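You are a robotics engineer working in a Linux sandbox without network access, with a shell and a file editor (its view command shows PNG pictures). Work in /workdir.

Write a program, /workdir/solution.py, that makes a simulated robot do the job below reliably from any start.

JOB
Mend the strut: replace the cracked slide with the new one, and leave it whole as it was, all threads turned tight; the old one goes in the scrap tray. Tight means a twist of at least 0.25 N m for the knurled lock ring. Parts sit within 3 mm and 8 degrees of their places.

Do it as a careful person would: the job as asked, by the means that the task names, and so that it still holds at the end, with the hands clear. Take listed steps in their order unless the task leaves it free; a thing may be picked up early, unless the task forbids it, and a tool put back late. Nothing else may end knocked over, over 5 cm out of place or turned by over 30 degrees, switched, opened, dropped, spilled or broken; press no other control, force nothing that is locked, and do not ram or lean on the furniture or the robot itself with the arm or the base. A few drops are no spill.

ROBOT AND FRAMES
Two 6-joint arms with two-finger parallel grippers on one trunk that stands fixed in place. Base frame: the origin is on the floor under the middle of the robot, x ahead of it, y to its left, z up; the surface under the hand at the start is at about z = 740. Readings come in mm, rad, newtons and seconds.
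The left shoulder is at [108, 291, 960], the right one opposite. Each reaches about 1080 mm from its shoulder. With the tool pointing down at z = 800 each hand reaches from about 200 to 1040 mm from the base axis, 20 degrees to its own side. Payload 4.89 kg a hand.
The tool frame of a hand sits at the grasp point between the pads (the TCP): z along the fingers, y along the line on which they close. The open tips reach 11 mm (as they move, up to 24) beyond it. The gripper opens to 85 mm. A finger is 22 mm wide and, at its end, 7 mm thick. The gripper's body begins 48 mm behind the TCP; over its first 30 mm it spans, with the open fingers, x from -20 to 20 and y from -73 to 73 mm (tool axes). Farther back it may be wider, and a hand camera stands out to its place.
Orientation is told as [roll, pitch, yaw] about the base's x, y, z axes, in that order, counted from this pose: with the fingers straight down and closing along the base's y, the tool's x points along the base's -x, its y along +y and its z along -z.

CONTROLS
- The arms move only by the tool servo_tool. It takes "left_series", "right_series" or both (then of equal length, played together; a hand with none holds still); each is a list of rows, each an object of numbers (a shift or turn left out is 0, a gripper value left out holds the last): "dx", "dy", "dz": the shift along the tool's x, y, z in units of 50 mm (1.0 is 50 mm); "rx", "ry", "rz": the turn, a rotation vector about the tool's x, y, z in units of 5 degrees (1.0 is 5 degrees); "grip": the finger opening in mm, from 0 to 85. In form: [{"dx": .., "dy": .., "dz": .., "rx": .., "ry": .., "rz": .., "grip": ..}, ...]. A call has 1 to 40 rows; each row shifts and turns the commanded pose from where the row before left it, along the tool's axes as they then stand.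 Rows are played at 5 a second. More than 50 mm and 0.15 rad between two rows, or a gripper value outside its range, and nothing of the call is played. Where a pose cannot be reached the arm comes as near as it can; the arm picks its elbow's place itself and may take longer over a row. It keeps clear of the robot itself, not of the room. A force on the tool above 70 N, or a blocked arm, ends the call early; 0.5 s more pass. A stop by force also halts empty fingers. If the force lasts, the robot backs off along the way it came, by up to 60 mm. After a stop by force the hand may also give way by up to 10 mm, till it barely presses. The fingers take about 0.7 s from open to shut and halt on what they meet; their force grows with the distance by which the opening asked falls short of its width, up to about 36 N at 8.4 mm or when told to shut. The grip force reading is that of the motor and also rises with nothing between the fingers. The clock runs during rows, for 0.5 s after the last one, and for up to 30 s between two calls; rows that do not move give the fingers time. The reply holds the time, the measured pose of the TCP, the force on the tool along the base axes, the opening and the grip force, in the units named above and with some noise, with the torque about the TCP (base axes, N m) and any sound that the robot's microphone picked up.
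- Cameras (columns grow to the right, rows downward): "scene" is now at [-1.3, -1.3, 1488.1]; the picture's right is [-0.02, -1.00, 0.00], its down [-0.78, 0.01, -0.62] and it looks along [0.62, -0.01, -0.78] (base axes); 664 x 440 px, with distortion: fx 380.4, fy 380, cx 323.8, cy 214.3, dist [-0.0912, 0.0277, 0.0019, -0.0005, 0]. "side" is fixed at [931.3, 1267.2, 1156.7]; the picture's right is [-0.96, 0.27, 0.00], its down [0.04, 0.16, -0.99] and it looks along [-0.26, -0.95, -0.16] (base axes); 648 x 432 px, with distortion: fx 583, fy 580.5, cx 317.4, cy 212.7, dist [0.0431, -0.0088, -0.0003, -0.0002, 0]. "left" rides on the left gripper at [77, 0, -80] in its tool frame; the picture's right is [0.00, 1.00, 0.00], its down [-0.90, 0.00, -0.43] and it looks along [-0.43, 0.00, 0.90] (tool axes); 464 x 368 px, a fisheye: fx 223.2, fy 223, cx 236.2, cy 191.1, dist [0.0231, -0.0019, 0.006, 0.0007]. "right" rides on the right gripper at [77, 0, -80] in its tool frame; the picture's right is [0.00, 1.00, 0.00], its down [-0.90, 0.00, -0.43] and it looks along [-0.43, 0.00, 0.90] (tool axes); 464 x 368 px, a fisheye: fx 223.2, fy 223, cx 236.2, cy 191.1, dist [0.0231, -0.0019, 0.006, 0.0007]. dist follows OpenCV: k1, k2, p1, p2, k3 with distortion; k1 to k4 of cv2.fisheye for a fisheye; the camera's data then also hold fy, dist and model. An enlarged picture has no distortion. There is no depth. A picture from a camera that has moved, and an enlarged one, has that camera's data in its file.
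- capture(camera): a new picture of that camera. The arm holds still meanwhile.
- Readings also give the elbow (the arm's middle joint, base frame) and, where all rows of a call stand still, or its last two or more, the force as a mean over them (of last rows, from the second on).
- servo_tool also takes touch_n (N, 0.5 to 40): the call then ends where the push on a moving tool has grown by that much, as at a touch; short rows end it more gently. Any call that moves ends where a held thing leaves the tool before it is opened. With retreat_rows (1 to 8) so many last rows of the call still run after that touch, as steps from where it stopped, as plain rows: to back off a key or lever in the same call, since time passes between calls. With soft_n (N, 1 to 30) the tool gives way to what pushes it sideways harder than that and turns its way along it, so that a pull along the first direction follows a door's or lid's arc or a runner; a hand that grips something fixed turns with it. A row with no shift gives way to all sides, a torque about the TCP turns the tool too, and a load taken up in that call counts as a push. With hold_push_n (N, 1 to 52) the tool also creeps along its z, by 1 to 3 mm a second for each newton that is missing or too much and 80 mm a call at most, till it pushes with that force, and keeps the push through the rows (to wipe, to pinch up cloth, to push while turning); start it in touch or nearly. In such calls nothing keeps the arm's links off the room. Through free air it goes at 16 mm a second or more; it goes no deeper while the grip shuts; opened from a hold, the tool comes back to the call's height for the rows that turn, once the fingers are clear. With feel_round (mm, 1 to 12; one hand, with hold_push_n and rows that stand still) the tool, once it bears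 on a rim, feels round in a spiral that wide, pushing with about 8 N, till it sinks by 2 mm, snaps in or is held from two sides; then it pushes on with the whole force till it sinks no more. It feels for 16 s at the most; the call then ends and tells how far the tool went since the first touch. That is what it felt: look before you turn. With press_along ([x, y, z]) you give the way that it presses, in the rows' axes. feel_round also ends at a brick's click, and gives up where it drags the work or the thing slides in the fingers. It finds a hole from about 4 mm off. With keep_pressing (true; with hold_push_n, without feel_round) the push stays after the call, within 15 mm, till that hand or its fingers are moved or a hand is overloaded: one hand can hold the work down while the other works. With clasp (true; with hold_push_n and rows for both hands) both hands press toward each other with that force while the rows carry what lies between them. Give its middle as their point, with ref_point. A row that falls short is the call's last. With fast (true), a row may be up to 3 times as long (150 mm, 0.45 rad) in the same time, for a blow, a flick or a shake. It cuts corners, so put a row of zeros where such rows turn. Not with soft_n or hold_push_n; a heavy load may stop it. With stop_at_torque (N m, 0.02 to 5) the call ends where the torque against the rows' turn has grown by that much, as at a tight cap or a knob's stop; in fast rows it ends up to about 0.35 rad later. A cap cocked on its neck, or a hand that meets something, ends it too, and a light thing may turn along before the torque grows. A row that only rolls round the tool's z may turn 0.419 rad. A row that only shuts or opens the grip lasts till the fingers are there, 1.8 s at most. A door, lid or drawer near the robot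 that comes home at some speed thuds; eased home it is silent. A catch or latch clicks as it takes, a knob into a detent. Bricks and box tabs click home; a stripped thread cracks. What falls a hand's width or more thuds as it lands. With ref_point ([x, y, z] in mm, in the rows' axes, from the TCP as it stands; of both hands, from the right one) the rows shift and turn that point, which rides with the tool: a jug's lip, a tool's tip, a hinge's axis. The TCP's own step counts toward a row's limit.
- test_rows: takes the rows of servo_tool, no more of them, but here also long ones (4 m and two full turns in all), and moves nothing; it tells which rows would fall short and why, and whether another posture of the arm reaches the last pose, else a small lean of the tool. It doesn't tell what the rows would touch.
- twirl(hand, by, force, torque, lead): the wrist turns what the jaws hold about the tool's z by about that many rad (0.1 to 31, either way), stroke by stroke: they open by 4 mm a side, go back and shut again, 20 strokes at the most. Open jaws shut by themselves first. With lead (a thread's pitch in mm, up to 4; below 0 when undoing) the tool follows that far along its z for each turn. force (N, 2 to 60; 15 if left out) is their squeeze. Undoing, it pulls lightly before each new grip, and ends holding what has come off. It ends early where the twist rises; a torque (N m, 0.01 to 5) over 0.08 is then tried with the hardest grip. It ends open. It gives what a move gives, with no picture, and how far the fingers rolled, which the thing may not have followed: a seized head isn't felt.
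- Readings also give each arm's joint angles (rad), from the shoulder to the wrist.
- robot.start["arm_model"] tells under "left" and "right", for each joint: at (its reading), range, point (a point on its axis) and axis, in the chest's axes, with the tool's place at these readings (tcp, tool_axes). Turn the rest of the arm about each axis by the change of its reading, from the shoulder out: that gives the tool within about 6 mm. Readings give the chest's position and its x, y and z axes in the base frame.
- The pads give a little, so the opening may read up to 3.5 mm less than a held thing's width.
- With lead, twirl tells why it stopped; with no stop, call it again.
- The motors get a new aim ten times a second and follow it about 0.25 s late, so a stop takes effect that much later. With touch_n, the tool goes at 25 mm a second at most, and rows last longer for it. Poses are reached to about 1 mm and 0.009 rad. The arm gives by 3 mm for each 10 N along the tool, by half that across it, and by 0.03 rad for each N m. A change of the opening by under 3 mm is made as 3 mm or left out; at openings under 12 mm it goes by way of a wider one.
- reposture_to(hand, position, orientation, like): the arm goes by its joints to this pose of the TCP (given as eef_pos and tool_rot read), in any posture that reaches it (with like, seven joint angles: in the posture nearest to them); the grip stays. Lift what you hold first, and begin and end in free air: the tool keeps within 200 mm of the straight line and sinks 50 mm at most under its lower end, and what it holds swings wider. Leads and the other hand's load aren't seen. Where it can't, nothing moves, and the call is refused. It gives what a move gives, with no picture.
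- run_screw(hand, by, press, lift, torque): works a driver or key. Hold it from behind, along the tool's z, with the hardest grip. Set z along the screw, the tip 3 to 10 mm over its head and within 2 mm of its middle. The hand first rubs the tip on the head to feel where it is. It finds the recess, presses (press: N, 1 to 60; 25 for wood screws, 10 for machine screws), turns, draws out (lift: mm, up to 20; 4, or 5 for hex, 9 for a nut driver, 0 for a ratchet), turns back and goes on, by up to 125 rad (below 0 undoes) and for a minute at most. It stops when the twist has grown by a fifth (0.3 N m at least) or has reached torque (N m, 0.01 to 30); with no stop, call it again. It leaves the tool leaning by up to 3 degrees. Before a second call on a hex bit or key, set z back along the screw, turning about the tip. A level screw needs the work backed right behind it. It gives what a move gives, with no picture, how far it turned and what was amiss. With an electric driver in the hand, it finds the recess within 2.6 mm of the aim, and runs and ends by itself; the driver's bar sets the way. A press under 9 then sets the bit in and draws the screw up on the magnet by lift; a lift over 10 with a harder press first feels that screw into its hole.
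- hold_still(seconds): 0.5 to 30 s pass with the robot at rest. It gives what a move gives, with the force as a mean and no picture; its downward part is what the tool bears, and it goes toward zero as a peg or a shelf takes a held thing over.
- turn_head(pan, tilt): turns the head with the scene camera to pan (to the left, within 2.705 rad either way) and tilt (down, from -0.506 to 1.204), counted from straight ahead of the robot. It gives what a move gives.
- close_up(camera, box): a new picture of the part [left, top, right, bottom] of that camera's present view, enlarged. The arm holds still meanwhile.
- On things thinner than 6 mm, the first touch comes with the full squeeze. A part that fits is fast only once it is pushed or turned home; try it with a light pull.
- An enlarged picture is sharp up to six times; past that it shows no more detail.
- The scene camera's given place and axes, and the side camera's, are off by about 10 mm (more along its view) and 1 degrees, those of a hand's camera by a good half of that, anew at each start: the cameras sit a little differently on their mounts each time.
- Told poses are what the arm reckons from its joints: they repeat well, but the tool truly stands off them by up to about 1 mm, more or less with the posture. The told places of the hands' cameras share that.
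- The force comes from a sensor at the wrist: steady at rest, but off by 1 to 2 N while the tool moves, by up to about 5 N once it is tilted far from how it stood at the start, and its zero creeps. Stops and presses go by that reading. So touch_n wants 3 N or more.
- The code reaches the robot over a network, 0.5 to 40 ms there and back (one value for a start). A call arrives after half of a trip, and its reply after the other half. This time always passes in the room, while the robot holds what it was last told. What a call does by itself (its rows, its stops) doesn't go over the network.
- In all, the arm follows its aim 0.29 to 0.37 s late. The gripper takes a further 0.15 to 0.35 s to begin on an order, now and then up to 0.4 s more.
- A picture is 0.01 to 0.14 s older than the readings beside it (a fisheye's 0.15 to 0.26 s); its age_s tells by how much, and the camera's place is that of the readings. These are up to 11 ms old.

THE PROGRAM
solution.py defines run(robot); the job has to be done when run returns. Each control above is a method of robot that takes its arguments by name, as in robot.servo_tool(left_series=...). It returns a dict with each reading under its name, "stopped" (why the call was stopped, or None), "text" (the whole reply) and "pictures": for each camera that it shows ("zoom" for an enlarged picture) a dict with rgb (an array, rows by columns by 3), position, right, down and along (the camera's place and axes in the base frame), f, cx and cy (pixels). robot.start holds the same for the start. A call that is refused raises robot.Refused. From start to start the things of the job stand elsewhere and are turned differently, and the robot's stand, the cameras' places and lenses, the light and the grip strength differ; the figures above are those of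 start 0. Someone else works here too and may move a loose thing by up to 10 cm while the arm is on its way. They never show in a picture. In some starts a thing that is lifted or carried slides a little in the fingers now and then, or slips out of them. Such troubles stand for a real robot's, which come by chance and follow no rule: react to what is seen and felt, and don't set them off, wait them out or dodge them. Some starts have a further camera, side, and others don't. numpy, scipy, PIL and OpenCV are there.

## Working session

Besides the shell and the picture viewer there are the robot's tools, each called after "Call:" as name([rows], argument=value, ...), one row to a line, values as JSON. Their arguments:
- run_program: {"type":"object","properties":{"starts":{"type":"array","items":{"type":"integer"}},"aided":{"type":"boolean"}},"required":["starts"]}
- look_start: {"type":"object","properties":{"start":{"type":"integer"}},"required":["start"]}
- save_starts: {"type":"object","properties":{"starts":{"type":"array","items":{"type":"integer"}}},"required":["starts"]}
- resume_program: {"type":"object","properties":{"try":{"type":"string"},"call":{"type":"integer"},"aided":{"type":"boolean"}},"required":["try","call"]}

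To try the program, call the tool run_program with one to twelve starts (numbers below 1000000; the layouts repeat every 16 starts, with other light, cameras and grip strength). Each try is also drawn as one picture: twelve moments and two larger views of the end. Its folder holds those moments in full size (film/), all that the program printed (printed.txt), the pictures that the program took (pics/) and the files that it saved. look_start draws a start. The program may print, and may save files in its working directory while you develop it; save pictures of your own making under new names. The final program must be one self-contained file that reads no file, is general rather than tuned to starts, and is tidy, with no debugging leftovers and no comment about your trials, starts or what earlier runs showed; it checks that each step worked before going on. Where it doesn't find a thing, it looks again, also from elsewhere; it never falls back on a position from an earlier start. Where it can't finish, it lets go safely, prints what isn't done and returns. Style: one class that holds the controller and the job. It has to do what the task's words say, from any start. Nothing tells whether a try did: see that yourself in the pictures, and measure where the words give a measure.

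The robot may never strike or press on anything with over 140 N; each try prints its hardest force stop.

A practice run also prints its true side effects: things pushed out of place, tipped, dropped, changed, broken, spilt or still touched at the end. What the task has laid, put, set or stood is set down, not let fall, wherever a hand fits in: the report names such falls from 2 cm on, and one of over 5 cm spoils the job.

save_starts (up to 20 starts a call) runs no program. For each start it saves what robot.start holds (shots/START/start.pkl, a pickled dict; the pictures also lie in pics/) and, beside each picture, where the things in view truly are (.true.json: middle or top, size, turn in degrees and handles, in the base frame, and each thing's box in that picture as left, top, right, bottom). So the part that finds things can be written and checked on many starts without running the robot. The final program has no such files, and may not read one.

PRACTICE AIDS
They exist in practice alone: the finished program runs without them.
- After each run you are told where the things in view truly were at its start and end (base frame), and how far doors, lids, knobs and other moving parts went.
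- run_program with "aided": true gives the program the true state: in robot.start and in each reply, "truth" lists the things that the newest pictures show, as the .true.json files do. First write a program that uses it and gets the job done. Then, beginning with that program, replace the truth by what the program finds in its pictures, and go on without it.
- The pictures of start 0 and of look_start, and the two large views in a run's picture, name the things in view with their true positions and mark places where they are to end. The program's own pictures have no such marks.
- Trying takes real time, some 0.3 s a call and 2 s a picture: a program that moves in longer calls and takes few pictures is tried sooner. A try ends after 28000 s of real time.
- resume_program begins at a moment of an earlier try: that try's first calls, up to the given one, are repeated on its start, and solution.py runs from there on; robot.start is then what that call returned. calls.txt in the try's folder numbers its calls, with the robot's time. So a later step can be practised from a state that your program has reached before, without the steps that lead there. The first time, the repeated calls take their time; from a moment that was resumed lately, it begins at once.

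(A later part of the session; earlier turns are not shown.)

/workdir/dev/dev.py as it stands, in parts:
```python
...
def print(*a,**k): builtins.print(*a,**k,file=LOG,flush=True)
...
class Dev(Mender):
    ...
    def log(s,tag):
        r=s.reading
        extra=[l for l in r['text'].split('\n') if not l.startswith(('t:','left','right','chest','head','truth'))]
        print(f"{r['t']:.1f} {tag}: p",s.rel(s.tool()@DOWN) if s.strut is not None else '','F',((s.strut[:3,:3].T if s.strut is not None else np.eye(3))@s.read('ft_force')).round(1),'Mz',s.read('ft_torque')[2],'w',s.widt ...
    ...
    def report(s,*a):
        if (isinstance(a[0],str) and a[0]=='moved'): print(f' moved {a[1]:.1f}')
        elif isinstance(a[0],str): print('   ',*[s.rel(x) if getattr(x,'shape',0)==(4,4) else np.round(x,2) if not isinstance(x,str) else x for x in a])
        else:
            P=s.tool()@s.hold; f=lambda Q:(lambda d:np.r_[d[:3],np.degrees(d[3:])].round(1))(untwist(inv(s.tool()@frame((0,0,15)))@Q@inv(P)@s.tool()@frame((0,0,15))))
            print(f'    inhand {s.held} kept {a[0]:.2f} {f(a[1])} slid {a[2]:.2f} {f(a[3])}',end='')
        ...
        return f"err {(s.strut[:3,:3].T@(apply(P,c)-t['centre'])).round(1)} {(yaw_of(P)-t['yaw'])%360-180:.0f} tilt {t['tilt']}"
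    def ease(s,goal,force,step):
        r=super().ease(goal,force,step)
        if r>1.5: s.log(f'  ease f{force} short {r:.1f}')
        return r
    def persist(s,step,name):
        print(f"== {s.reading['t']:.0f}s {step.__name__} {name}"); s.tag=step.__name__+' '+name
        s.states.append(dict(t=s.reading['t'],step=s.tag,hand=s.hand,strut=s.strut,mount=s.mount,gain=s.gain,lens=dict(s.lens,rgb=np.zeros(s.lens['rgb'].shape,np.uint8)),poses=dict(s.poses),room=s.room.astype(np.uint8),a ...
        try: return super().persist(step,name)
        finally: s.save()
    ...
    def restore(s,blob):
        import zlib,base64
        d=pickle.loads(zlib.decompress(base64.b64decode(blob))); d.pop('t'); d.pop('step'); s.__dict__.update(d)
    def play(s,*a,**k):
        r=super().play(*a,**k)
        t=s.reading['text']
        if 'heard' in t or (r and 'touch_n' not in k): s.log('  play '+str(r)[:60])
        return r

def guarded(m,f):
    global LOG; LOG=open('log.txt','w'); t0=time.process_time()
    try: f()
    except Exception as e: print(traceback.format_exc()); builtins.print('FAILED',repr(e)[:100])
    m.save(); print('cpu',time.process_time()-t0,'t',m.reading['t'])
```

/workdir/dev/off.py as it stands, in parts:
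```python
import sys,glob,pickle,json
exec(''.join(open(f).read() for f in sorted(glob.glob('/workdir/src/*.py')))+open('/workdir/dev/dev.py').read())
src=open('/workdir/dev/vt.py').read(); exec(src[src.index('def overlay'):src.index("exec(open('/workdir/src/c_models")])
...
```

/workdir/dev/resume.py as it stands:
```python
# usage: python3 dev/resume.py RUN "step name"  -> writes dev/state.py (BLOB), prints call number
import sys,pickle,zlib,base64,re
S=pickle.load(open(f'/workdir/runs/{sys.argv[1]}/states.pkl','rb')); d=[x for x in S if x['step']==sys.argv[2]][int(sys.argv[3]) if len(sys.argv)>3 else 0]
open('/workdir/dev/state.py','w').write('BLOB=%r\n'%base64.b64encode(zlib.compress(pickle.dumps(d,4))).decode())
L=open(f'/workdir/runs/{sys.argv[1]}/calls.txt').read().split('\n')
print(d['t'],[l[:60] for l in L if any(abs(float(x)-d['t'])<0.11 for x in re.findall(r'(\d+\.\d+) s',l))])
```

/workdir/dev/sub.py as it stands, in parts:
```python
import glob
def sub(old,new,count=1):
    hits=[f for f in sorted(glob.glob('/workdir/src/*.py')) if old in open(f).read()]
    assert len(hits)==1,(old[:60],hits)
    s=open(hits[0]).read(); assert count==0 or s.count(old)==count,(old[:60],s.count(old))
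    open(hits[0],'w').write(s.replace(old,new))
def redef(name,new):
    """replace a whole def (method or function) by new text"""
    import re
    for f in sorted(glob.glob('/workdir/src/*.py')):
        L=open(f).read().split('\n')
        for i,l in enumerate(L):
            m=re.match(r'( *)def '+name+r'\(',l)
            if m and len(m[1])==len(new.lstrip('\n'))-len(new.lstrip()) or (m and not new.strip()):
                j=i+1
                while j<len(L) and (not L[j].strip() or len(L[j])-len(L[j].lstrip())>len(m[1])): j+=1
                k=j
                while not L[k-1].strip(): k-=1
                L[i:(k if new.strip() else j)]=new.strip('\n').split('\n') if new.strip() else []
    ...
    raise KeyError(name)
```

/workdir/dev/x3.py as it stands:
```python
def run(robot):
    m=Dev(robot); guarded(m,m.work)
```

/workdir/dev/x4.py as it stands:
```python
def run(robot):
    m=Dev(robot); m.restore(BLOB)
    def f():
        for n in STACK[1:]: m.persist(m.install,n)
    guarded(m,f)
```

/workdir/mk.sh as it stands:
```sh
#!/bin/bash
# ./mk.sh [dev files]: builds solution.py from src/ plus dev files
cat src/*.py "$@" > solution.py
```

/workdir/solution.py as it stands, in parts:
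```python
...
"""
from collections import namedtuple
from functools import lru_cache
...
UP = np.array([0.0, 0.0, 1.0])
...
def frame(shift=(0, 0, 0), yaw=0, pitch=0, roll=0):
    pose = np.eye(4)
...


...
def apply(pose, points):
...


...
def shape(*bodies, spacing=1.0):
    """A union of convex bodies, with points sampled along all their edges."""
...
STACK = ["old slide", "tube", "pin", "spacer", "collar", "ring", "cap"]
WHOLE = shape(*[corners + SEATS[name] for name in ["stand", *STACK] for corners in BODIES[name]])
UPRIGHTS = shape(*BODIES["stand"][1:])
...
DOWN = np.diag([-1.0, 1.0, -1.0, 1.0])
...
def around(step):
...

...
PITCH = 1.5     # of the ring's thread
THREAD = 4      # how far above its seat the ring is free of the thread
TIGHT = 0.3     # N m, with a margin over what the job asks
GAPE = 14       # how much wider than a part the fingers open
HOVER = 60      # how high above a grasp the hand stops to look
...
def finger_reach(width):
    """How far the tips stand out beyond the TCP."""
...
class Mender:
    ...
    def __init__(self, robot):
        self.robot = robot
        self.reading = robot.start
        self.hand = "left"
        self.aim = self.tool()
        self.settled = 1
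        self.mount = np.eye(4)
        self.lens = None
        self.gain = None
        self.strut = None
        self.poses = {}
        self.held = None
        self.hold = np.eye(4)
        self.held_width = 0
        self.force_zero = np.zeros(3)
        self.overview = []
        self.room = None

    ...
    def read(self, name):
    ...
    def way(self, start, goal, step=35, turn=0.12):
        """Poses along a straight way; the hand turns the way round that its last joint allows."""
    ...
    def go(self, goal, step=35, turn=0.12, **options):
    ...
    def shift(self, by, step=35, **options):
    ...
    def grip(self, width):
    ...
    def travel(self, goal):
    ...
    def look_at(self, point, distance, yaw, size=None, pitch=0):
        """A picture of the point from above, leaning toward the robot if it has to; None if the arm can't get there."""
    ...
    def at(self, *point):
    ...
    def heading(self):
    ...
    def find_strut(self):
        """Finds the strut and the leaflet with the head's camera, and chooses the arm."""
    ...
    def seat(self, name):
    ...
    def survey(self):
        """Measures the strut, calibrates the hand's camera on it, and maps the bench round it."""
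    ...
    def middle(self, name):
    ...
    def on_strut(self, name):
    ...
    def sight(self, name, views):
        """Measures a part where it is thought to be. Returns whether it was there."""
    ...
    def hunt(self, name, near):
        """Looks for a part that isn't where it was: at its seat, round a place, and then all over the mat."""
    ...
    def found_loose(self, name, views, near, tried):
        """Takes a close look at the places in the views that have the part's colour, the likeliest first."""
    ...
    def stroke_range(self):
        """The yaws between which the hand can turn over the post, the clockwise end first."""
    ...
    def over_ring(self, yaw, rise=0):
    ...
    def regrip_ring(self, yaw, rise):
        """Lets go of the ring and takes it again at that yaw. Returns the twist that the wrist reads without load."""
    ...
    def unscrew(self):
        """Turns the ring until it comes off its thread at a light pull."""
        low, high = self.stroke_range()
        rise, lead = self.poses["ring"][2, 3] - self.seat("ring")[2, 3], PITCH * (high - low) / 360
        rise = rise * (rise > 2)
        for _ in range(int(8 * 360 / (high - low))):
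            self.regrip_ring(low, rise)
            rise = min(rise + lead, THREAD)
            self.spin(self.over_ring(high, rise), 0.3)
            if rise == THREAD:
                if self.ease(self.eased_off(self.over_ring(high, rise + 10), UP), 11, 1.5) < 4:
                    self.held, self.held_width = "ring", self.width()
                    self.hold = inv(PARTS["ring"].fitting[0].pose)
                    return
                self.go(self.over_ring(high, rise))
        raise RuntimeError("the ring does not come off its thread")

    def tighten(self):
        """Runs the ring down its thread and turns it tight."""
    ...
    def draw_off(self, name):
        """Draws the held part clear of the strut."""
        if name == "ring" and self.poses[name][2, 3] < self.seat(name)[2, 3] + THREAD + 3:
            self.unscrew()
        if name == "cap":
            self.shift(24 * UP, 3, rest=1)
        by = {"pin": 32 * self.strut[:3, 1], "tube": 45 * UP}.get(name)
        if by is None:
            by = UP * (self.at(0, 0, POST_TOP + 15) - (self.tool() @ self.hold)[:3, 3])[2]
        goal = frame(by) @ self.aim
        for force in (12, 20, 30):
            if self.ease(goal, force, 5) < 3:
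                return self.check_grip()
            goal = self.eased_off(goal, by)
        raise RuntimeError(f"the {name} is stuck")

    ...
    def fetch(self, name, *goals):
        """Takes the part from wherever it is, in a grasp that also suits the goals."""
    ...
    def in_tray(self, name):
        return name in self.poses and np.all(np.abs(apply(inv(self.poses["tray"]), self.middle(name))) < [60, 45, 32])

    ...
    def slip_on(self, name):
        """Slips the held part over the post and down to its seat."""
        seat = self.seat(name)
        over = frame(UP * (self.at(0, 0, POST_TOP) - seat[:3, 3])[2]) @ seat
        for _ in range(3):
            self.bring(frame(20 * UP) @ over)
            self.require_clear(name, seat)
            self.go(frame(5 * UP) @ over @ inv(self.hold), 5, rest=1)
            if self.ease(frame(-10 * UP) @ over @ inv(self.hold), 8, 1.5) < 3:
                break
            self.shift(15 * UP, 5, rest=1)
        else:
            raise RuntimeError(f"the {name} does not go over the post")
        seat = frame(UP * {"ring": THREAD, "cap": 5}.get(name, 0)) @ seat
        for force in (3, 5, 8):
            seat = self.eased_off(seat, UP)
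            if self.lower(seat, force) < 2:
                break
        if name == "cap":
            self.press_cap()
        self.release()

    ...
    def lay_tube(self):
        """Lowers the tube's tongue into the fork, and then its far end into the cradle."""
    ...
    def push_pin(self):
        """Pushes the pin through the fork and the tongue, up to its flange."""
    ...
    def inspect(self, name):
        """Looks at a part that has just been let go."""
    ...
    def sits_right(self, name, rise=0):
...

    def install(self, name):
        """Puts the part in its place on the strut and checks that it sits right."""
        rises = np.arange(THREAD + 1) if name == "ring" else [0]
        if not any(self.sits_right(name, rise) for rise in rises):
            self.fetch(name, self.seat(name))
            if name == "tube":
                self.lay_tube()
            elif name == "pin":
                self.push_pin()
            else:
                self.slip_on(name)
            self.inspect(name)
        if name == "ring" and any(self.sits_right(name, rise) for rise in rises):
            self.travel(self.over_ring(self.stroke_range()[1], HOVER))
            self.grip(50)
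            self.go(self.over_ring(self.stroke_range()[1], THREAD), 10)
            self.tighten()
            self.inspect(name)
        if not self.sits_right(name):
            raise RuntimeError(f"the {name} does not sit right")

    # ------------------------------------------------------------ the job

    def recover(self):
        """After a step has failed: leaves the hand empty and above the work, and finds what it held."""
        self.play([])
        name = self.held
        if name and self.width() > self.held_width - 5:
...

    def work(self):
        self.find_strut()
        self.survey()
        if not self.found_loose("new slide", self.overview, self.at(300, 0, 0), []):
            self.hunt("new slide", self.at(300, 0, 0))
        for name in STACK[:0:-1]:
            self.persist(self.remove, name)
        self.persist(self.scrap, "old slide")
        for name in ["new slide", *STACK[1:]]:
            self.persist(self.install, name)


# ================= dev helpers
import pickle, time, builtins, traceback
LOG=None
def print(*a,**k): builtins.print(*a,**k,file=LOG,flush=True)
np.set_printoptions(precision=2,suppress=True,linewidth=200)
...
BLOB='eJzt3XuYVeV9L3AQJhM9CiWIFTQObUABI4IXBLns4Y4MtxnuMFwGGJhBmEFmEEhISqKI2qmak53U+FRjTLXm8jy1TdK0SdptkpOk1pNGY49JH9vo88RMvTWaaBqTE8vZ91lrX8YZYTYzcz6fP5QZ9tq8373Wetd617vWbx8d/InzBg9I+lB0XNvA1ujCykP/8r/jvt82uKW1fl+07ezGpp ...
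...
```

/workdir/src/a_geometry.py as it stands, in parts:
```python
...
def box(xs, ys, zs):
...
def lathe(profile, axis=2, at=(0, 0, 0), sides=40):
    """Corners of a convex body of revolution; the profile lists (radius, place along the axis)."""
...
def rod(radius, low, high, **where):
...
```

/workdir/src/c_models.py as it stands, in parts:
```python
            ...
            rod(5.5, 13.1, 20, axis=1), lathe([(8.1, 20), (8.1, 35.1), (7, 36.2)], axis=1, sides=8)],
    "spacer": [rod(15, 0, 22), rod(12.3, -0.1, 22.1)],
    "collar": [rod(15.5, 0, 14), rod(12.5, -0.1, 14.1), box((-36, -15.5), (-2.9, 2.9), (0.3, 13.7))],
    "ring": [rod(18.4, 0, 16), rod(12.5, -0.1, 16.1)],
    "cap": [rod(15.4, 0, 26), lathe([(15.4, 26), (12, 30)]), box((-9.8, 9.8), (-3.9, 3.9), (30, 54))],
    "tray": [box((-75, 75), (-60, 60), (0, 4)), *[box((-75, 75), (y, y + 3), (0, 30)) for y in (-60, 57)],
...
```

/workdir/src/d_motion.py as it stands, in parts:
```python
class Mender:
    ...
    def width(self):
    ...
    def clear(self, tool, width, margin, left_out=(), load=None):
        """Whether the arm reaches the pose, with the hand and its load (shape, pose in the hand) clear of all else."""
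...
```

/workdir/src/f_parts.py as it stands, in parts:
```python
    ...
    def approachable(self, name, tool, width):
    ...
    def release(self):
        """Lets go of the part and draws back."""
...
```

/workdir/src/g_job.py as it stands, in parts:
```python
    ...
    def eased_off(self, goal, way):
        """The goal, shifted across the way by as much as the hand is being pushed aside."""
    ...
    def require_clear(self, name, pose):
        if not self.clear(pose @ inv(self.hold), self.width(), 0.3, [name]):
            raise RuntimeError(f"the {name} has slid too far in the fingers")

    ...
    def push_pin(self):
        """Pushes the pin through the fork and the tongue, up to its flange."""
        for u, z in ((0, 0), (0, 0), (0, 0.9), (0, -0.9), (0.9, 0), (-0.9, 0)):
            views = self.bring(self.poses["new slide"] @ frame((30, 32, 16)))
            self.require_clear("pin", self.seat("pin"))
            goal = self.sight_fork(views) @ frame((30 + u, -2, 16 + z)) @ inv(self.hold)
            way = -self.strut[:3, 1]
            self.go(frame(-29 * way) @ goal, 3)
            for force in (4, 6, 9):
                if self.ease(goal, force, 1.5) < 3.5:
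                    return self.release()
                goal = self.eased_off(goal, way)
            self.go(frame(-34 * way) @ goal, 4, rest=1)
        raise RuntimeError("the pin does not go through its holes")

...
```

```bash
cd /workdir; cat > /tmp/e.py <<'EOF'
import sys; sys.path.insert(0,'dev')
from sub import *
sub('''    "spacer": [rod(15, 0, 22), rod(12.3, -0.1, 22.1)],''','''    "spacer": [lathe([(14.6, 0), (15.1, 1.5), (15.1, 20.8), (14.6, 22.3)]), rod(12.4, -0.1, 22.4)],''')
sub('''[rod(15.4, 0, 26), lathe([(15.4, 26), (12, 30)]), box((-9.8, 9.8), (-3.9, 3.9), (30, 54))]''','''[rod(15.35, 0, 25), lathe([(15.35, 25), (11, 29.2)]), box((-9.6, 9.6), (-3.9, 3.9), (29.2, 54))]''')
sub('''        if not self.clear(pose @ inv(self.hold), self.width(), 0.3, [name]):''','''        if not self.approachable(name, pose @ inv(self.hold), self.width()):''')
sub('''            for force in (4, 6, 9):
                if self.ease(goal, force, 1.5) < 3.5:
                    return self.release()
                goal = self.eased_off(goal, way)
''','''            left = np.inf
            for force in (7, 10, 10, 10, 10):
                before, left = left, self.ease(goal, force, 1.5)
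                if left < 3.5:
                    return self.release()
                if left > before - 1:
                    break
                goal = self.eased_off(goal, way)
''')
EOF
python3 /tmp/e.py; python3 dev/resume.py 021_start9 "install pin"; ./mk.sh dev/dev.py dev/state.py dev/x4.py
sed -i 's/for n in STACK\[1:\]/for n in STACK[FIRST:]/; 1i FIRST=2' dev/x4.py; ./mk.sh dev/dev.py dev/state.py dev/x4.py; head -5 runs/021_start9/calls.txt
```

```text
432.6 ['230 432.6 s servo_tool', '231 432.6 s close_up']
1 4.1 s servo_tool
2 4.1 s capture
3 9.5 s servo_tool
4 9.5 s capture
5 13.7 s servo_tool
```

Call:
resume_program(try="021_start9", call=231, aided=true)

```text
start 9: the program ran to its end; ended at 704 s after 157 calls; force stops 0; side effects: none; picture: runs/022_start9/film.png
truly, at the start (base frame, mm): new slide middle [886.0, 484.0, 755.0], turned 31.0 degrees; brace tube middle [777.0, 218.0, 808.0], turned -135.0 degrees; brace pin middle [703.0, 159.0, 808.0], turned -135.0 degrees; spacer sleeve middle [689.0, 131.0, 833.0], turned -135.0 degrees; strap collar middle [682.0, 124.0, 851.0], turned -135.0 degrees; knurled lock ring middle [689.0, 131.0, 866.0], turned -135.0 degrees; eye cap middle [689.0, 131.0, 907.0], turned -135.0 degrees; cracked slide middle [699.0, 140.0, 807.0], turned -135.0 degrees; scrap tray top [459.0, -78.0, 744.0], turned -132.0 degrees; scrap tray middle [459.0, -78.0, 755.0], turned -132.0 degrees; set screw box middle [679.0, -269.0, 762.0], turned -138.0 degrees; strut leaflet middle [900.0, 40.0, 873.0], turned -142.0 degrees
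truly, at the end (base frame, mm): new slide middle [699.0, 139.0, 807.0], turned -137.0 degrees; brace tube middle [778.0, 218.0, 808.0], turned -135.0 degrees; brace pin middle [703.0, 158.0, 808.0], turned -133.0 degrees; spacer sleeve middle [690.0, 131.0, 833.0], turned -136.0 degrees; strap collar middle [682.0, 124.0, 851.0], turned -135.0 degrees; knurled lock ring middle [689.0, 131.0, 866.0], turned 11.0 degrees; eye cap middle [689.0, 131.0, 907.0], turned -135.0 degrees; cracked slide middle [459.0, -77.0, 759.0], turned -135.0 degrees; scrap tray top [459.0, -78.0, 744.0], turned -132.0 degrees; strut leaflet middle [900.0, 40.0, 873.0], turned -142.0 degrees; scrap tray middle [459.0, -78.0, 755.0], turned -132.0 degrees; set screw box middle [679.0, -269.0, 762.0], turned -138.0 degrees
```

```bash
cd /workdir; cut -c1-170 runs/022_start9/log.txt; cat runs/022_start9/printed.txt | head
```

```text
== 433s install pin
    loose pin 0.70 [-28.7  90.    8.8] [1.3 0.1 0.2] err [0.2 1.3 1.7] 0 tilt 90
    inhand pin kept 0.63 [ 0.2 -0.4  0.1 -1.6 -0.2  0.5] slid 0.63 [-0.2 -0.4  0.7 -0.7 -0.5  0.3] moved 0.1
    fork 0.61 [-0.  -0.1 52.5] [1.2 0.1 0.1]
457.3   ease f7 short 8.9: p [30.7 39.9 90. ] [-88.4 -15.   -2. ] F [-0.8 -0.4  2.9] Mz -0.01 w 14.8 
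    loose pin 0.65 [30.1  0.2 68.3] [ 1.3 -0.6 -1.5] err [-0.4  2.   1. ] -1 tilt 94
== 465s install spacer
    loose spacer 0.79 [-95.  100.9   1.1] [ 0.   0.7 -0. ] err [0.  0.8 0.8] 0 tilt 0
    inhand spacer kept 0.74 [ 0.1  0.6 -0.1 -0.  -0.1  0. ] slid 0.75 [ 0.3  0.7 -0.3 -0.  -0.4  0. ] moved 0.1
496.5   ease f3 short 4.8: p [ -0.   -0.5 118.7] [-0.   0.2 -0.1] F [-0.7 -0.   1.6] Mz 0.0 w 28.3 
    post spacer 0.77 [ 0.1  0.1 83.2] [-0.   0.2 -0. ] err [0.2 0.4 0.2] 0 tilt 2
== 502s install collar
    loose collar 0.66 [119.7 151.6   1.3] [-0.2 -0.1  0.3] err [-0.8  0.6  1.3] -0 tilt 0
    inhand collar kept 0.68 [ 0.7  0.8  0.1  0.  -0.1 -0.1] slid 0.70 [ 1.1  0.9 -0.4  0.  -0.1 -0.3] moved 0.1
531.1   ease f3 short 5.3: p [  0.6  -0.7 131.1] [-0.1 -0.   0.2] F [-0.4 -0.1  0.8] Mz 0.0 w 30.4 
    post collar 0.68 [ -0.1  -0.2 105.8] [0.2 0.1 0.1] err [-1.2  0.8  1.8] 0 tilt 0
== 536s install ring
    loose ring 0.57 [ 40.5 152.5   0.7] [ 0.   0.  -0.2] err [0.3 0.8 0.7] -153 tilt 0
    inhand ring kept 0.64 [ 0.7  0.5  0.1 -0.  -0.1 -0. ] slid 0.64 [ 1.   0.6 -0.1 -0.  -0.5 -0. ] moved 0.1
564.0   ease f3 short 5.2: p [ -0.   -0.6 152. ] [0.1 0.1 0.2] F [-2.  -2.4  1.1] Mz -0.02 w 37.2 
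    post ring 0.61 [ -0.   -0.1 123.1] [0.2 0.  0. ] err [-0.   0.2  1. ] -151 tilt 0
641.2   play stopped in row 7 (left hand): the torque grew by the amount : p [  0.7  -0.6 147.1] [21.2  0.1 -0.1] F [-1.1 -0.1  1.5] Mz -0.15 w 37.2 stopped in row 7 (lef
    twists [ 0.    0.14  0.13 -0.01  0.21  0.34  0.46]
    post ring 0.64 [ -0.    0.  118.3] [0.  0.1 0. ] err [-0.   0.4  0.3] -146 tilt 0
== 660s install cap
    loose cap 0.75 [-62.2 160.9   1. ] [-0.  -0.1  0. ] err [-0.7  0.6  0.8] 0 tilt 0
    inhand cap kept 0.77 [ 0.3  0.3  0.   0.  -0.  -0. ] slid 0.77 [ 0.5  0.3 -0.1  0.  -0.  -0. ] moved 0.0
    press 12 1.98
691.0   play None: p [  0.4  -0.6 170.4] [ 0.1 -0.  -0.2] F [-1.1  2.4 18.6] Mz 0.01 w 30.4 heard: snap
    press 20 1.18
    press 30 1.08
    press 40 -5.02
    press 50 -12.02
698.1   play fell short: p [  1.2  -0.7 157.2] [ 0.1 -0.1 -0.2] F [-0.1  0.6 19.8] Mz -0.03 w 30.4 
700.2   play fell short: p [  1.2  -0.7 157.1] [ 0.1 -0.1 -0.1] F [-0.8 -0.2  1. ] Mz -0.02 w 44.8 
702.3   play fell short: p [  0.7  -0.2 208.7] [ 0.1 -0.1 -0.1] F [-0.7  0.   0.2] Mz -0.03 w 44.8 
    post cap 0.79 [ -0.   -0.1 141. ] [0.2 0.  0. ] err [-0.1  0.3  1. ] 0 tilt 0
cpu 8.460841649999999 t 704.1
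```

View /workdir/runs/022_start9/film.png

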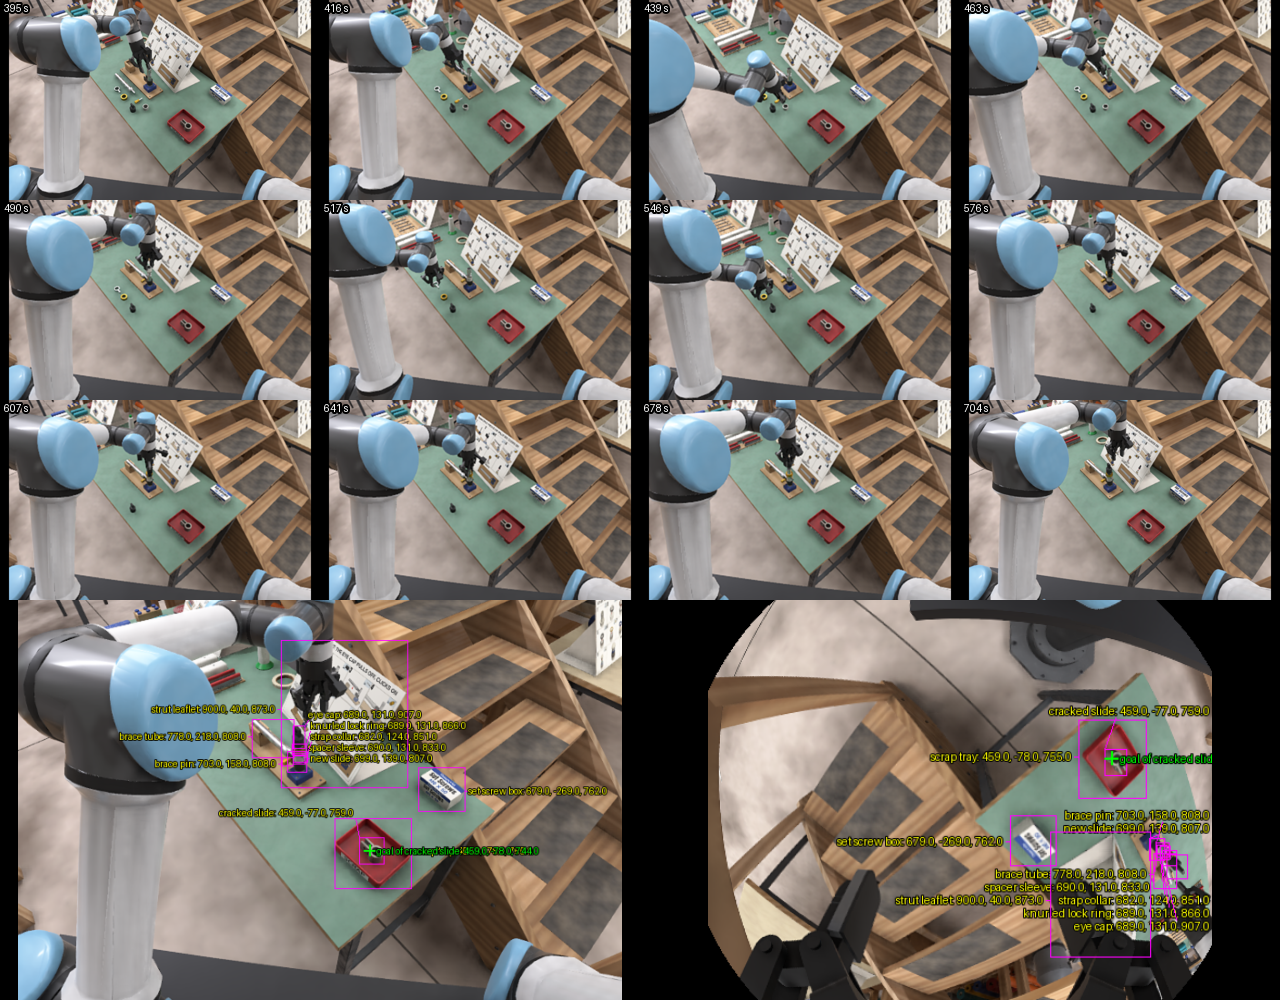

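```bash
cd /workdir; cat > /tmp/e.py <<'EOF'
import sys; sys.path.insert(0,'dev')
from sub import *
redef('press_cap','''
    def press(self, forces):
        """Presses down ever harder till something snaps or gives way. Returns whether it snapped."""
        top = self.tool()[2, 3]
        for force in forces:
            self.play([], rest=5, hold_push_n=force)
            snapped = any(sound in self.reading["text"] for sound in ("snap", "click"))
            self.report("press", force, self.tool()[2, 3] - top)
            if snapped or self.tool()[2, 3] < top - 6:
                break
        self.shift(0.3 * self.force()[2] * UP, 3)
        return snapped

    def press_cap(self):
        """Snaps the cap on with the shut fingertips."""
        top = self.seat("cap") @ frame((0, 0, 54 + finger_reach(0)))
        tools = [top @ frame(yaw=yaw) @ DOWN for yaw in around(30)]
        tool = next((tool for tool in tools if self.clear(tool, 0, 2, ["cap"])), tools[0])
        self.travel(frame(30 * UP) @ tool)
        self.grip(0)
        self.force_zero = self.read("ft_force")
        self.ease(tool, 4, 2)
        self.press((15, 25, 35, 48))
        self.shift(HOVER * UP, 15)
        self.grip(44)
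        self.fast.add("cap")
''')
sub('''        if name == "cap":
            self.press_cap()
        self.release()''','''        if name == "cap" and self.press((12, 18, 24)):
            self.fast.add(name)
        self.release()''')
sub('''        self.held_width = 0
''','''        self.held_width = 0
        self.fast = set()
''')
sub('''                    self.release()
                    self.poses["ring"] = self.seat("ring")
''','''                    self.release()
                    self.poses["ring"] = self.seat("ring")
                    self.fast.add("ring")
''')
sub('''        """Draws the held part clear of the strut."""
''','''        """Draws the held part clear of the strut."""
        self.fast.discard(name)
''')
redef('install','''
    def install(self, name):
        """Puts the part in its place on the strut, makes it fast and checks that it sits right."""
        rises = np.arange(UNFAST.get(name, 0) + 1)
        if not any(self.sits_right(name, rise) for rise in rises):
            self.fetch(name, self.seat(name))
            if name == "tube":
                self.lay_tube()
            elif name == "pin":
                self.push_pin()
            else:
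                self.slip_on(name)
            self.inspect(name)
        if name in UNFAST and name not in self.fast and any(self.sits_right(name, rise) for rise in rises):
            if name == "ring":
                self.tighten()
            else:
                self.press_cap()
            self.inspect(name)
        if not self.done(name):
            raise RuntimeError(f"the {name} does not sit right")

    def done(self, name):
        if name == "old slide":
            return self.in_tray(name)
        return self.sits_right(name) and (name in self.fast or name not in UNFAST)
''')
sub('''        low, high = self.stroke_range()
        rise, lead = self.poses["ring"][2, 3] - self.seat("ring")[2, 3], PITCH * (high - low) / 360
        for _ in range(int(8 * 360 / (high - low))):
            self.regrip_ring(high, rise)''','''        low, high = self.stroke_range()
        rise, lead = self.poses["ring"][2, 3] - self.seat("ring")[2, 3], PITCH * (high - low) / 360
        self.grip(50)
        self.travel(self.over_ring(high, HOVER))
        self.go(self.over_ring(high, rise), 10)
        for _ in range(int(8 * 360 / (high - low))):
            self.regrip_ring(high, rise)''')
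sub('''THREAD = 4      # how far above its seat the ring is free of the thread
''','''THREAD = 4      # how far above its seat the ring is free of the thread
UNFAST = {"ring": THREAD, "cap": 3}  # the parts that have to be made fast, and how high they stand before that
''')
sub('''WHOLE = shape(''','''MENDED = ["new slide", *STACK[1:]]
WHOLE = shape(''')
sub('''        return name in self.poses and np.all(np.abs(apply(inv(self.poses["tray"]), self.middle(name))) < [60, 45, 32])''',
'''        return {name, "tray"} <= set(self.poses) and all(abs(apply(inv(self.poses["tray"]), self.middle(name))) < [60, 45, 32])''')
redef('persist','''
    def next_step(self):
        """The next (action, part), by how things are known to stand; None once all is done."""
        wrong = [name for name in ["old slide", *MENDED] if not self.done(name)]
        if not wrong:
            return None
        name = wrong[0]
        if name == "old slide" and name in self.poses and not self.on_strut(name):
            return self.scrap, name
        over = STACK[1:] if "slide" in name else STACK[STACK.index(name) + 1:]
        over = [other for other in over if self.on_strut(other)]
        if over:
            return self.remove, over[-1]
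        return self.scrap if name == "old slide" else self.install, name

    def attempt(self, action, name):
        """Does a step, and recovers from what goes wrong in it."""
        for step in (lambda: action(name), *[self.recover] * 4):
            try:
                return step()
            except (RuntimeError, self.robot.Refused) as trouble:
                print(f"{name}: {trouble}")
        raise RuntimeError(f"no way to go on with the {name}")

    def review(self):
        """Measures all parts once more."""
        for names, point in ((MENDED[:3], (20, 0, 70)), (MENDED[3:], (0, 0, 130))):
            views = [self.look_at(self.at(*point), 210, self.heading() + turn, 150, pitch) for turn, pitch in REVIEWS]
            for name in names:
                if not self.sight(name, [view for view in views if view]):
                    self.hunt(name, self.middle(name))
''')
redef('work','''
    def work(self):
        self.find_strut()
        self.survey()
        if not self.found_loose("new slide", self.overview, self.at(300, 0, 0), []):
            self.hunt("new slide", self.at(300, 0, 0))
        self.mend()

    def mend(self):
        tries = Counter()
        while step := self.next_step():
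            tries[step] += 1
            if tries[step] > 8:
                raise RuntimeError(f"too many tries with the {step[1]}")
            self.attempt(*step)
''')
sub('from collections import namedtuple','from collections import Counter, namedtuple')
EOF
python3 /tmp/e.py
python3 - <<'EOF'
s=open('/workdir/dev/dev.py').read()
s=s.replace("def persist(s,step,name):","def attempt(s,step,name):").replace("super().persist(step,name)","super().attempt(step,name)").replace("aim=s.aim))","aim=s.aim,fast=set(s.fast)))")
s=s.replace("""    def ease(s,""","""    def recover(s):
        s.log('  RECOVER held %s'%s.held); return super().recover()
    def ease(s,""")
open('/workdir/dev/dev.py','w').write(s)
open('/workdir/dev/x4.py','w').write('''def run(robot):
    m=Dev(robot); m.restore(BLOB); guarded(m,m.mend)
''')
EOF
./mk.sh dev/dev.py dev/x3.py; python3 -c "exec(open('solution.py').read())"
```

```text
(no output)
```

Call:
run_program(starts=[0,1,2,3,5,6], aided=true)

```text
start 0: the program ran to its end; ended at 794 s after 431 calls; force stops 0; side effects: none; picture: runs/023_start0/film.png
truly, at the start (base frame, mm): new slide middle [885.0, 205.0, 755.0], turned 53.0 degrees; brace tube middle [777.0, 218.0, 808.0], turned -135.0 degrees; brace pin middle [703.0, 159.0, 808.0], turned -135.0 degrees; spacer sleeve middle [689.0, 131.0, 833.0], turned -135.0 degrees; strap collar middle [682.0, 124.0, 851.0], turned -135.0 degrees; knurled lock ring middle [689.0, 131.0, 866.0], turned -135.0 degrees; eye cap middle [689.0, 131.0, 907.0], turned -135.0 degrees; cracked slide middle [699.0, 140.0, 807.0], turned -135.0 degrees; scrap tray top [458.0, -53.0, 744.0], turned -129.0 degrees; scrap tray middle [458.0, -53.0, 755.0], turned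 -129.0 degrees; set screw box middle [679.0, -269.0, 762.0], turned -138.0 degrees; strut leaflet middle [857.0, -22.0, 873.0], turned -133.0 degrees
truly, at the end (base frame, mm): new slide middle [700.0, 140.0, 807.0], turned -137.0 degrees; brace tube middle [778.0, 218.0, 808.0], turned -135.0 degrees; brace pin middle [704.0, 159.0, 808.0], turned -134.0 degrees; spacer sleeve middle [690.0, 131.0, 833.0], turned -135.0 degrees; strap collar middle [682.0, 123.0, 851.0], turned -134.0 degrees; knurled lock ring middle [689.0, 131.0, 866.0], turned 15.0 degrees; eye cap middle [689.0, 131.0, 907.0], turned 46.0 degrees; cracked slide middle [458.0, -54.0, 759.0], turned -135.0 degrees; scrap tray top [458.0, -53.0, 744.0], turned -129.0 degrees; strut leaflet middle [857.0, -22.0, 873.0], turned -133.0 degrees; scrap tray middle [458.0, -53.0, 755.0], turned -129.0 degrees; set screw box middle [679.0, -269.0, 762.0], turned -138.0 degrees

start 1: the program ran to its end; ended at 273 s after 140 calls; force stops 0; side effects: leg pin is still touched; picture: runs/023_start1/film.png
truly, at the start (base frame, mm): new slide middle [1014.0, -188.0, 755.0], turned -25.0 degrees; brace tube middle [804.0, -195.0, 808.0], turned -180.0 degrees; brace pin middle [710.0, -184.0, 808.0], turned -180.0 degrees; spacer sleeve middle [680.0, -195.0, 833.0], turned -180.0 degrees; strap collar middle [670.0, -195.0, 851.0], turned -180.0 degrees; knurled lock ring middle [680.0, -195.0, 866.0], turned -180.0 degrees; eye cap middle [680.0, -195.0, 907.0], turned -180.0 degrees; cracked slide middle [694.0, -195.0, 807.0], turned -180.0 degrees; scrap tray top [386.0, -190.0, 744.0], turned -164.0 degrees; set screw box middle [390.0, -470.0, 762.0], turned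 177.0 degrees; strut leaflet middle [713.0, -395.0, 873.0], turned 171.0 degrees; scrap tray middle [386.0, -190.0, 755.0], turned -164.0 degrees
truly, at the end (base frame, mm): new slide middle [1014.0, -188.0, 755.0], turned -25.0 degrees; brace tube middle [804.0, -194.0, 808.0], turned 180.0 degrees; brace pin middle [650.0, -94.0, 783.0], turned -179.0 degrees; spacer sleeve middle [589.0, -95.0, 751.0], turned -179.0 degrees; strap collar middle [790.0, -42.0, 747.0], turned -180.0 degrees; knurled lock ring middle [719.0, -42.0, 748.0], turned -109.0 degrees; eye cap middle [617.0, -34.0, 767.0], turned 180.0 degrees; cracked slide middle [694.0, -194.0, 807.0], turned -178.0 degrees; scrap tray top [386.0, -190.0, 744.0], turned -164.0 degrees; scrap tray middle [386.0, -190.0, 755.0], turned -164.0 degrees; strut leaflet middle [713.0, -395.0, 873.0], turned 171.0 degrees
FAILED RuntimeError('no way to go on with the pin')

start 2: the program ran to its end; ended at 296 s after 153 calls; force stops 0; side effects: leg brace is still touched; picture: runs/023_start2/film.png
truly, at the start (base frame, mm): new slide middle [875.0, -104.0, 755.0], turned -95.0 degrees; brace tube middle [854.0, -245.0, 808.0], turned -180.0 degrees; brace pin middle [760.0, -234.0, 808.0], turned -180.0 degrees; spacer sleeve middle [730.0, -245.0, 833.0], turned -180.0 degrees; strap collar middle [720.0, -245.0, 851.0], turned -180.0 degrees; knurled lock ring middle [730.0, -245.0, 866.0], turned -180.0 degrees; eye cap middle [730.0, -245.0, 907.0], turned -180.0 degrees; cracked slide middle [744.0, -245.0, 807.0], turned -180.0 degrees; scrap tray top [428.0, -293.0, 744.0], turned -144.0 degrees; strut leaflet middle [758.0, -428.0, 873.0], turned -179.0 degrees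; set screw box middle [440.0, -520.0, 762.0], turned 177.0 degrees
truly, at the end (base frame, mm): new slide middle [875.0, -104.0, 755.0], turned -95.0 degrees; brace tube middle [855.0, -245.0, 854.0], turned 180.0 degrees; brace pin middle [702.0, -144.0, 747.0], turned -180.0 degrees; spacer sleeve middle [639.0, -145.0, 751.0], turned -180.0 degrees; strap collar middle [801.0, -51.0, 747.0], turned 180.0 degrees; knurled lock ring middle [770.0, -91.0, 748.0], turned -144.0 degrees; eye cap middle [669.0, -84.0, 767.0], turned 179.0 degrees; cracked slide middle [744.0, -244.0, 807.0], turned -179.0 degrees; scrap tray top [428.0, -293.0, 744.0], turned -144.0 degrees; strut leaflet middle [758.0, -428.0, 873.0], turned -179.0 degrees; scrap tray middle [428.0, -293.0, 755.0], turned -144.0 degrees
FAILED RuntimeError('no way to go on with the tube')

start 3: the program ran to its end; ended at 803 s after 467 calls; force stops 0; side effects: none; picture: runs/023_start3/film.png
truly, at the start (base frame, mm): new slide middle [1048.0, -461.0, 755.0], turned 9.0 degrees; brace tube middle [754.0, -395.0, 808.0], turned -180.0 degrees; brace pin middle [660.0, -384.0, 808.0], turned -180.0 degrees; spacer sleeve middle [630.0, -395.0, 833.0], turned -180.0 degrees; strap collar middle [620.0, -395.0, 851.0], turned -180.0 degrees; knurled lock ring middle [630.0, -395.0, 866.0], turned -180.0 degrees; eye cap middle [630.0, -395.0, 907.0], turned -180.0 degrees; cracked slide middle [644.0, -395.0, 807.0], turned -180.0 degrees; scrap tray top [416.0, -394.0, 744.0], turned 163.0 degrees; set screw box middle [340.0, -670.0, 762.0], turned 177.0 degrees
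truly, at the end (base frame, mm): new slide middle [643.0, -395.0, 807.0], turned 179.0 degrees; brace tube middle [754.0, -395.0, 808.0], turned -180.0 degrees; brace pin middle [660.0, -384.0, 808.0], turned -178.0 degrees; spacer sleeve middle [631.0, -394.0, 833.0], turned 165.0 degrees; strap collar middle [619.0, -394.0, 851.0], turned -180.0 degrees; knurled lock ring middle [630.0, -395.0, 866.0], turned -117.0 degrees; eye cap middle [630.0, -395.0, 907.0], turned -180.0 degrees; cracked slide middle [415.0, -392.0, 759.0], turned 180.0 degrees; scrap tray top [416.0, -394.0, 744.0], turned 163.0 degrees; strut leaflet middle [722.0, -627.0, 873.0], turned -176.0 degrees; scrap tray middle [416.0, -394.0, 755.0], turned 163.0 degrees; set screw box middle [340.0, -670.0, 762.0], turned 177.0 degrees

start 5: the program ran to its end; ended at 1522 s after 747 calls; force stops 0; side effects: none; picture: runs/023_start5/film.png
truly, at the start (base frame, mm): new slide middle [1047.0, 408.0, 755.0], turned -136.0 degrees; brace tube middle [848.0, 218.0, 808.0], turned -135.0 degrees; brace pin middle [774.0, 159.0, 808.0], turned -135.0 degrees; spacer sleeve middle [760.0, 131.0, 833.0], turned -135.0 degrees; strap collar middle [753.0, 124.0, 851.0], turned -135.0 degrees; knurled lock ring middle [760.0, 131.0, 866.0], turned -135.0 degrees; eye cap middle [760.0, 131.0, 907.0], turned -135.0 degrees; cracked slide middle [770.0, 140.0, 807.0], turned -135.0 degrees; scrap tray top [622.0, -11.0, 744.0], turned -112.0 degrees; scrap tray middle [622.0, -11.0, 755.0], turned -112.0 degrees
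truly, at the end (base frame, mm): new slide middle [771.0, 140.0, 807.0], turned -137.0 degrees; brace tube middle [849.0, 218.0, 808.0], turned -134.0 degrees; brace pin middle [775.0, 158.0, 808.0], turned -135.0 degrees; spacer sleeve middle [761.0, 130.0, 833.0], turned -135.0 degrees; strap collar middle [753.0, 124.0, 851.0], turned -136.0 degrees; knurled lock ring middle [-69.0, 160.0, 54.0], turned 1.0 degrees; eye cap middle [32.0, 185.0, 60.0], turned -74.0 degrees; cracked slide middle [621.0, -11.0, 759.0], turned -135.0 degrees; scrap tray top [622.0, -11.0, 744.0], turned -112.0 degrees; piping strip middle [1092.0, 605.0, 762.0], turned -135.0 degrees; piping strip middle [1123.0, 636.0, 762.0], turned -135.0 degrees; piping strip middle [1213.0, 484.0, 762.0], turned -135.0 degrees; piping strip middle [1245.0, 515.0, 762.0], turned -135.0 degrees; strut leaflet middle [1002.0, 69.0, 873.0], turned -131.0 degrees
FAILED RuntimeError('too many tries with the ring')

start 6: the program ran to its end; ended at 750 s after 405 calls; force stops 1, the hardest at 83 N; side effects: none; picture: runs/023_start6/film.png
truly, at the start (base frame, mm): new slide middle [773.0, 666.0, 755.0], turned -138.0 degrees; brace tube middle [777.0, 431.0, 808.0], turned -135.0 degrees; brace pin middle [703.0, 372.0, 808.0], turned -135.0 degrees; spacer sleeve middle [689.0, 343.0, 833.0], turned -135.0 degrees; strap collar middle [682.0, 336.0, 851.0], turned -135.0 degrees; knurled lock ring middle [689.0, 343.0, 866.0], turned -135.0 degrees; eye cap middle [689.0, 343.0, 907.0], turned -135.0 degrees; cracked slide middle [699.0, 353.0, 807.0], turned -135.0 degrees; scrap tray top [607.0, 189.0, 744.0], turned -145.0 degrees; set screw box middle [679.0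, -57.0, 762.0], turned -138.0 degrees; scrap tray middle [607.0, 189.0, 755.0], turned -145.0 degrees
truly, at the end (base frame, mm): new slide middle [700.0, 352.0, 807.0], turned -137.0 degrees; brace tube middle [778.0, 430.0, 808.0], turned -135.0 degrees; brace pin middle [704.0, 370.0, 808.0], turned -133.0 degrees; spacer sleeve middle [690.0, 343.0, 833.0], turned -135.0 degrees; strap collar middle [682.0, 335.0, 851.0], turned -135.0 degrees; knurled lock ring middle [689.0, 343.0, 866.0], turned -169.0 degrees; eye cap middle [689.0, 343.0, 907.0], turned -135.0 degrees; cracked slide middle [606.0, 188.0, 759.0], turned -135.0 degrees; scrap tray top [607.0, 189.0, 744.0], turned -145.0 degrees; strut leaflet middle [945.0, 298.0, 873.0], turned -139.0 degrees; scrap tray middle [607.0, 189.0, 755.0], turned -145.0 degrees; set screw box middle [679.0, -57.0, 762.0], turned -138.0 degrees
```

```bash
cd /workdir; for k in 1 2; do echo "#### $k"; grep -v '^  File\|^    [a-z]*\.\|Traceback' runs/023_start$k/log.txt | tail -32 | cut -c1-150; done
```

```text
#### 1
    inhand ring kept 0.54 [-1.4  1.  -0.6  0.  -0.1 -0. ] slid 0.58 [-1.6  1.2 -0.5  0.  -0.4 -0. ] moved 0.2
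187.1   ease f3 short 4.5: p [ 37.9 151.9  28.9] [0.2 0.  0.1] F [-0.   0.3  0.1] Mz -0.01 w 36.5 
== 190s remove collar
    post collar 0.69 [  0.2  -0.4 103.8] [-0.2  0.1  0. ] err [-0.5  1.3  0.3] -0 tilt 0
    inhand collar kept 0.67 [ 0.1  0.5 -0.3 -0.  -0.2  0.1] slid 0.70 [ 0.5  0.6 -0.8 -0.  -0.7  0.2] moved 0.1
217.2   ease f3 short 3.6: p [120.4 152.4  25.3] [ 0.2  0.  -0.2] F [-0.4  0.7  0.3] Mz 0.0 w 30.4 
== 220s remove spacer
    post spacer 0.73 [ 0.5  0.2 82.6] [-0.   0.1 -0.1] err [0.1 0.8 1.1] -0 tilt 1
    inhand spacer kept 0.73 [ 0.7  0.4  0.2 -0.   0.2  0. ] slid 0.73 [ 0.7  0.5  0.2 -0.   0.6  0. ] moved 0.1
247.5   ease f3 short 4.2: p [-91.   99.1  36.6] [ 0.2 -0.4  0. ] F [-0.   0.6  0.2] Mz 0.0 w 28.3 
== 251s remove pin
    loose pin 0.64 [30.   0.2 68.3] [-0.  -0.7 -3.7] err [-0.5  1.4  1.1] -0 tilt 94
    inhand pin kept 0.67 [-0.  -0.6  0.1 -6.4 -0.2  1.3] slid 0.69 [-0.9 -0.7  1.2 -6.1 -0.7  0.9] moved 0.1
pin: there is no place to set the pin down
268.4   RECOVER held pin: p [-30.2 124.2  63.2] [-90.  -15.   -0.2] F [-0.3  0.4 -0.5] Mz 0.04 w 15.2 
pin: there is no place to set the pin down
269.9   RECOVER held pin: p [-30.1 124.2  63.2] [-90.  -15.   -0.2] F [-0.2  0.3 -0.4] Mz 0.03 w 15.2 
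pin: there is no place to set the pin down
271.1   RECOVER held pin: p [-30.1 124.2  63.2] [-90.  -15.   -0.2] F [-0.6  0.3 -0.5] Mz 0.05 w 15.2 
pin: there is no place to set the pin down
272.2   RECOVER held pin: p [-30.2 124.2  63.2] [-90.  -15.   -0.2] F [-0.5  0.4 -0.5] Mz 0.04 w 15.2 
pin: there is no place to set the pin down
    try: f()
         ~^^
    ~~~~~~~~~^^
    ~~~~~~~~~~~~^^^^^^^
    try: return super().attempt(step,name)
                ~~~~~~~~~~~~~~~^^^^^^^^^^^
    raise RuntimeError(f"no way to go on with the {name}")
RuntimeError: no way to go on with the pin

cpu 14.997963244 t 273.4
#### 2
    post collar 0.60 [ -0.4  -0.3 104.7] [-0.   0.1  0. ] err [ 1.7  0.5 -0.4] -0 tilt 0
    inhand collar kept 0.63 [ 0.4  0.2  0.1  0.  -0.1 -0.1] slid 0.63 [ 0.2  0.2  0.4  0.  -0.5 -0.1] moved 0.1
212.1   ease f3 short 4.3: p [ 80.4 192.4  25.7] [-0.1  0.2  0.1] F [-1.4 -0.8  0.6] Mz 0.0 w 30.4 
== 215s remove spacer
    post spacer 0.56 [ 0.2 -0.  83. ] [-0.   0.1 -0. ] err [ 1.6 -0.2 -0.1] -0 tilt 1
    inhand spacer kept 0.61 [-0.1  0.5  0.1  0.   0.2  0. ] slid 0.63 [-0.3  0.5  0.4  0.   0.5  0. ] moved 0.1
242.3   ease f3 short 4.5: p [-91.4  98.9  37. ] [-0.2 -0.3 -0.2] F [-1.  -0.4  0.5] Mz 0.0 w 28.4 
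== 246s remove pin
    loose pin 0.61 [29.6  0.6 68.2] [ 0.  -0.7 -3.3] err [ 2.   1.1 -0.4] -1 tilt 94
    inhand pin kept 0.60 [-0.   0.9  0.1 -1.6 -0.4  0.2] slid 0.62 [-1.8  1.   2.  -1.3 -1.1  0.1] moved 0.1
270.7   ease f3 short 4.6: p [-30.5 124.1  28.8] [-89.3 -14.7  -1.7] F [-2.3 -0.1  2.8] Mz 0.14 w 14.8 
== 274s remove tube
    loose tube 0.62 [30.5  0.7 67.4] [-0.2 -0.5  0.2] err [ 1.9  0.1 -0.8] -0 tilt 0
tube: there is no place to set the tube down
291.0   RECOVER held tube: p [ 97.3  -0.5 131.7] [-0.5 14.7  0.2] F [-1.1 -0.5 -1. ] Mz -0.04 w 22.0 
tube: there is no place to set the tube down
292.3   RECOVER held tube: p [ 97.3  -0.4 131.6] [-0.5 14.7  0.2] F [-1.1 -0.7 -1.1] Mz -0.05 w 22.0 
tube: there is no place to set the tube down
293.5   RECOVER held tube: p [ 97.3  -0.5 131.6] [-0.5 14.7  0.2] F [-1.  -0.8 -1.1] Mz -0.07 w 22.0 
tube: there is no place to set the tube down
294.8   RECOVER held tube: p [ 97.3  -0.4 131.6] [-0.5 14.7  0.2] F [-0.7 -0.8 -1.2] Mz -0.06 w 22.0 
tube: there is no place to set the tube down
    try: f()
         ~^^
    ~~~~~~~~~^^
    ~~~~~~~~~~~~^^^^^^^
    try: return super().attempt(step,name)
                ~~~~~~~~~~~~~~~^^^^^^^^^^^
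    raise RuntimeError(f"no way to go on with the {name}")
RuntimeError: no way to go on with the tube

cpu 15.734045679000001 t 296.1
```

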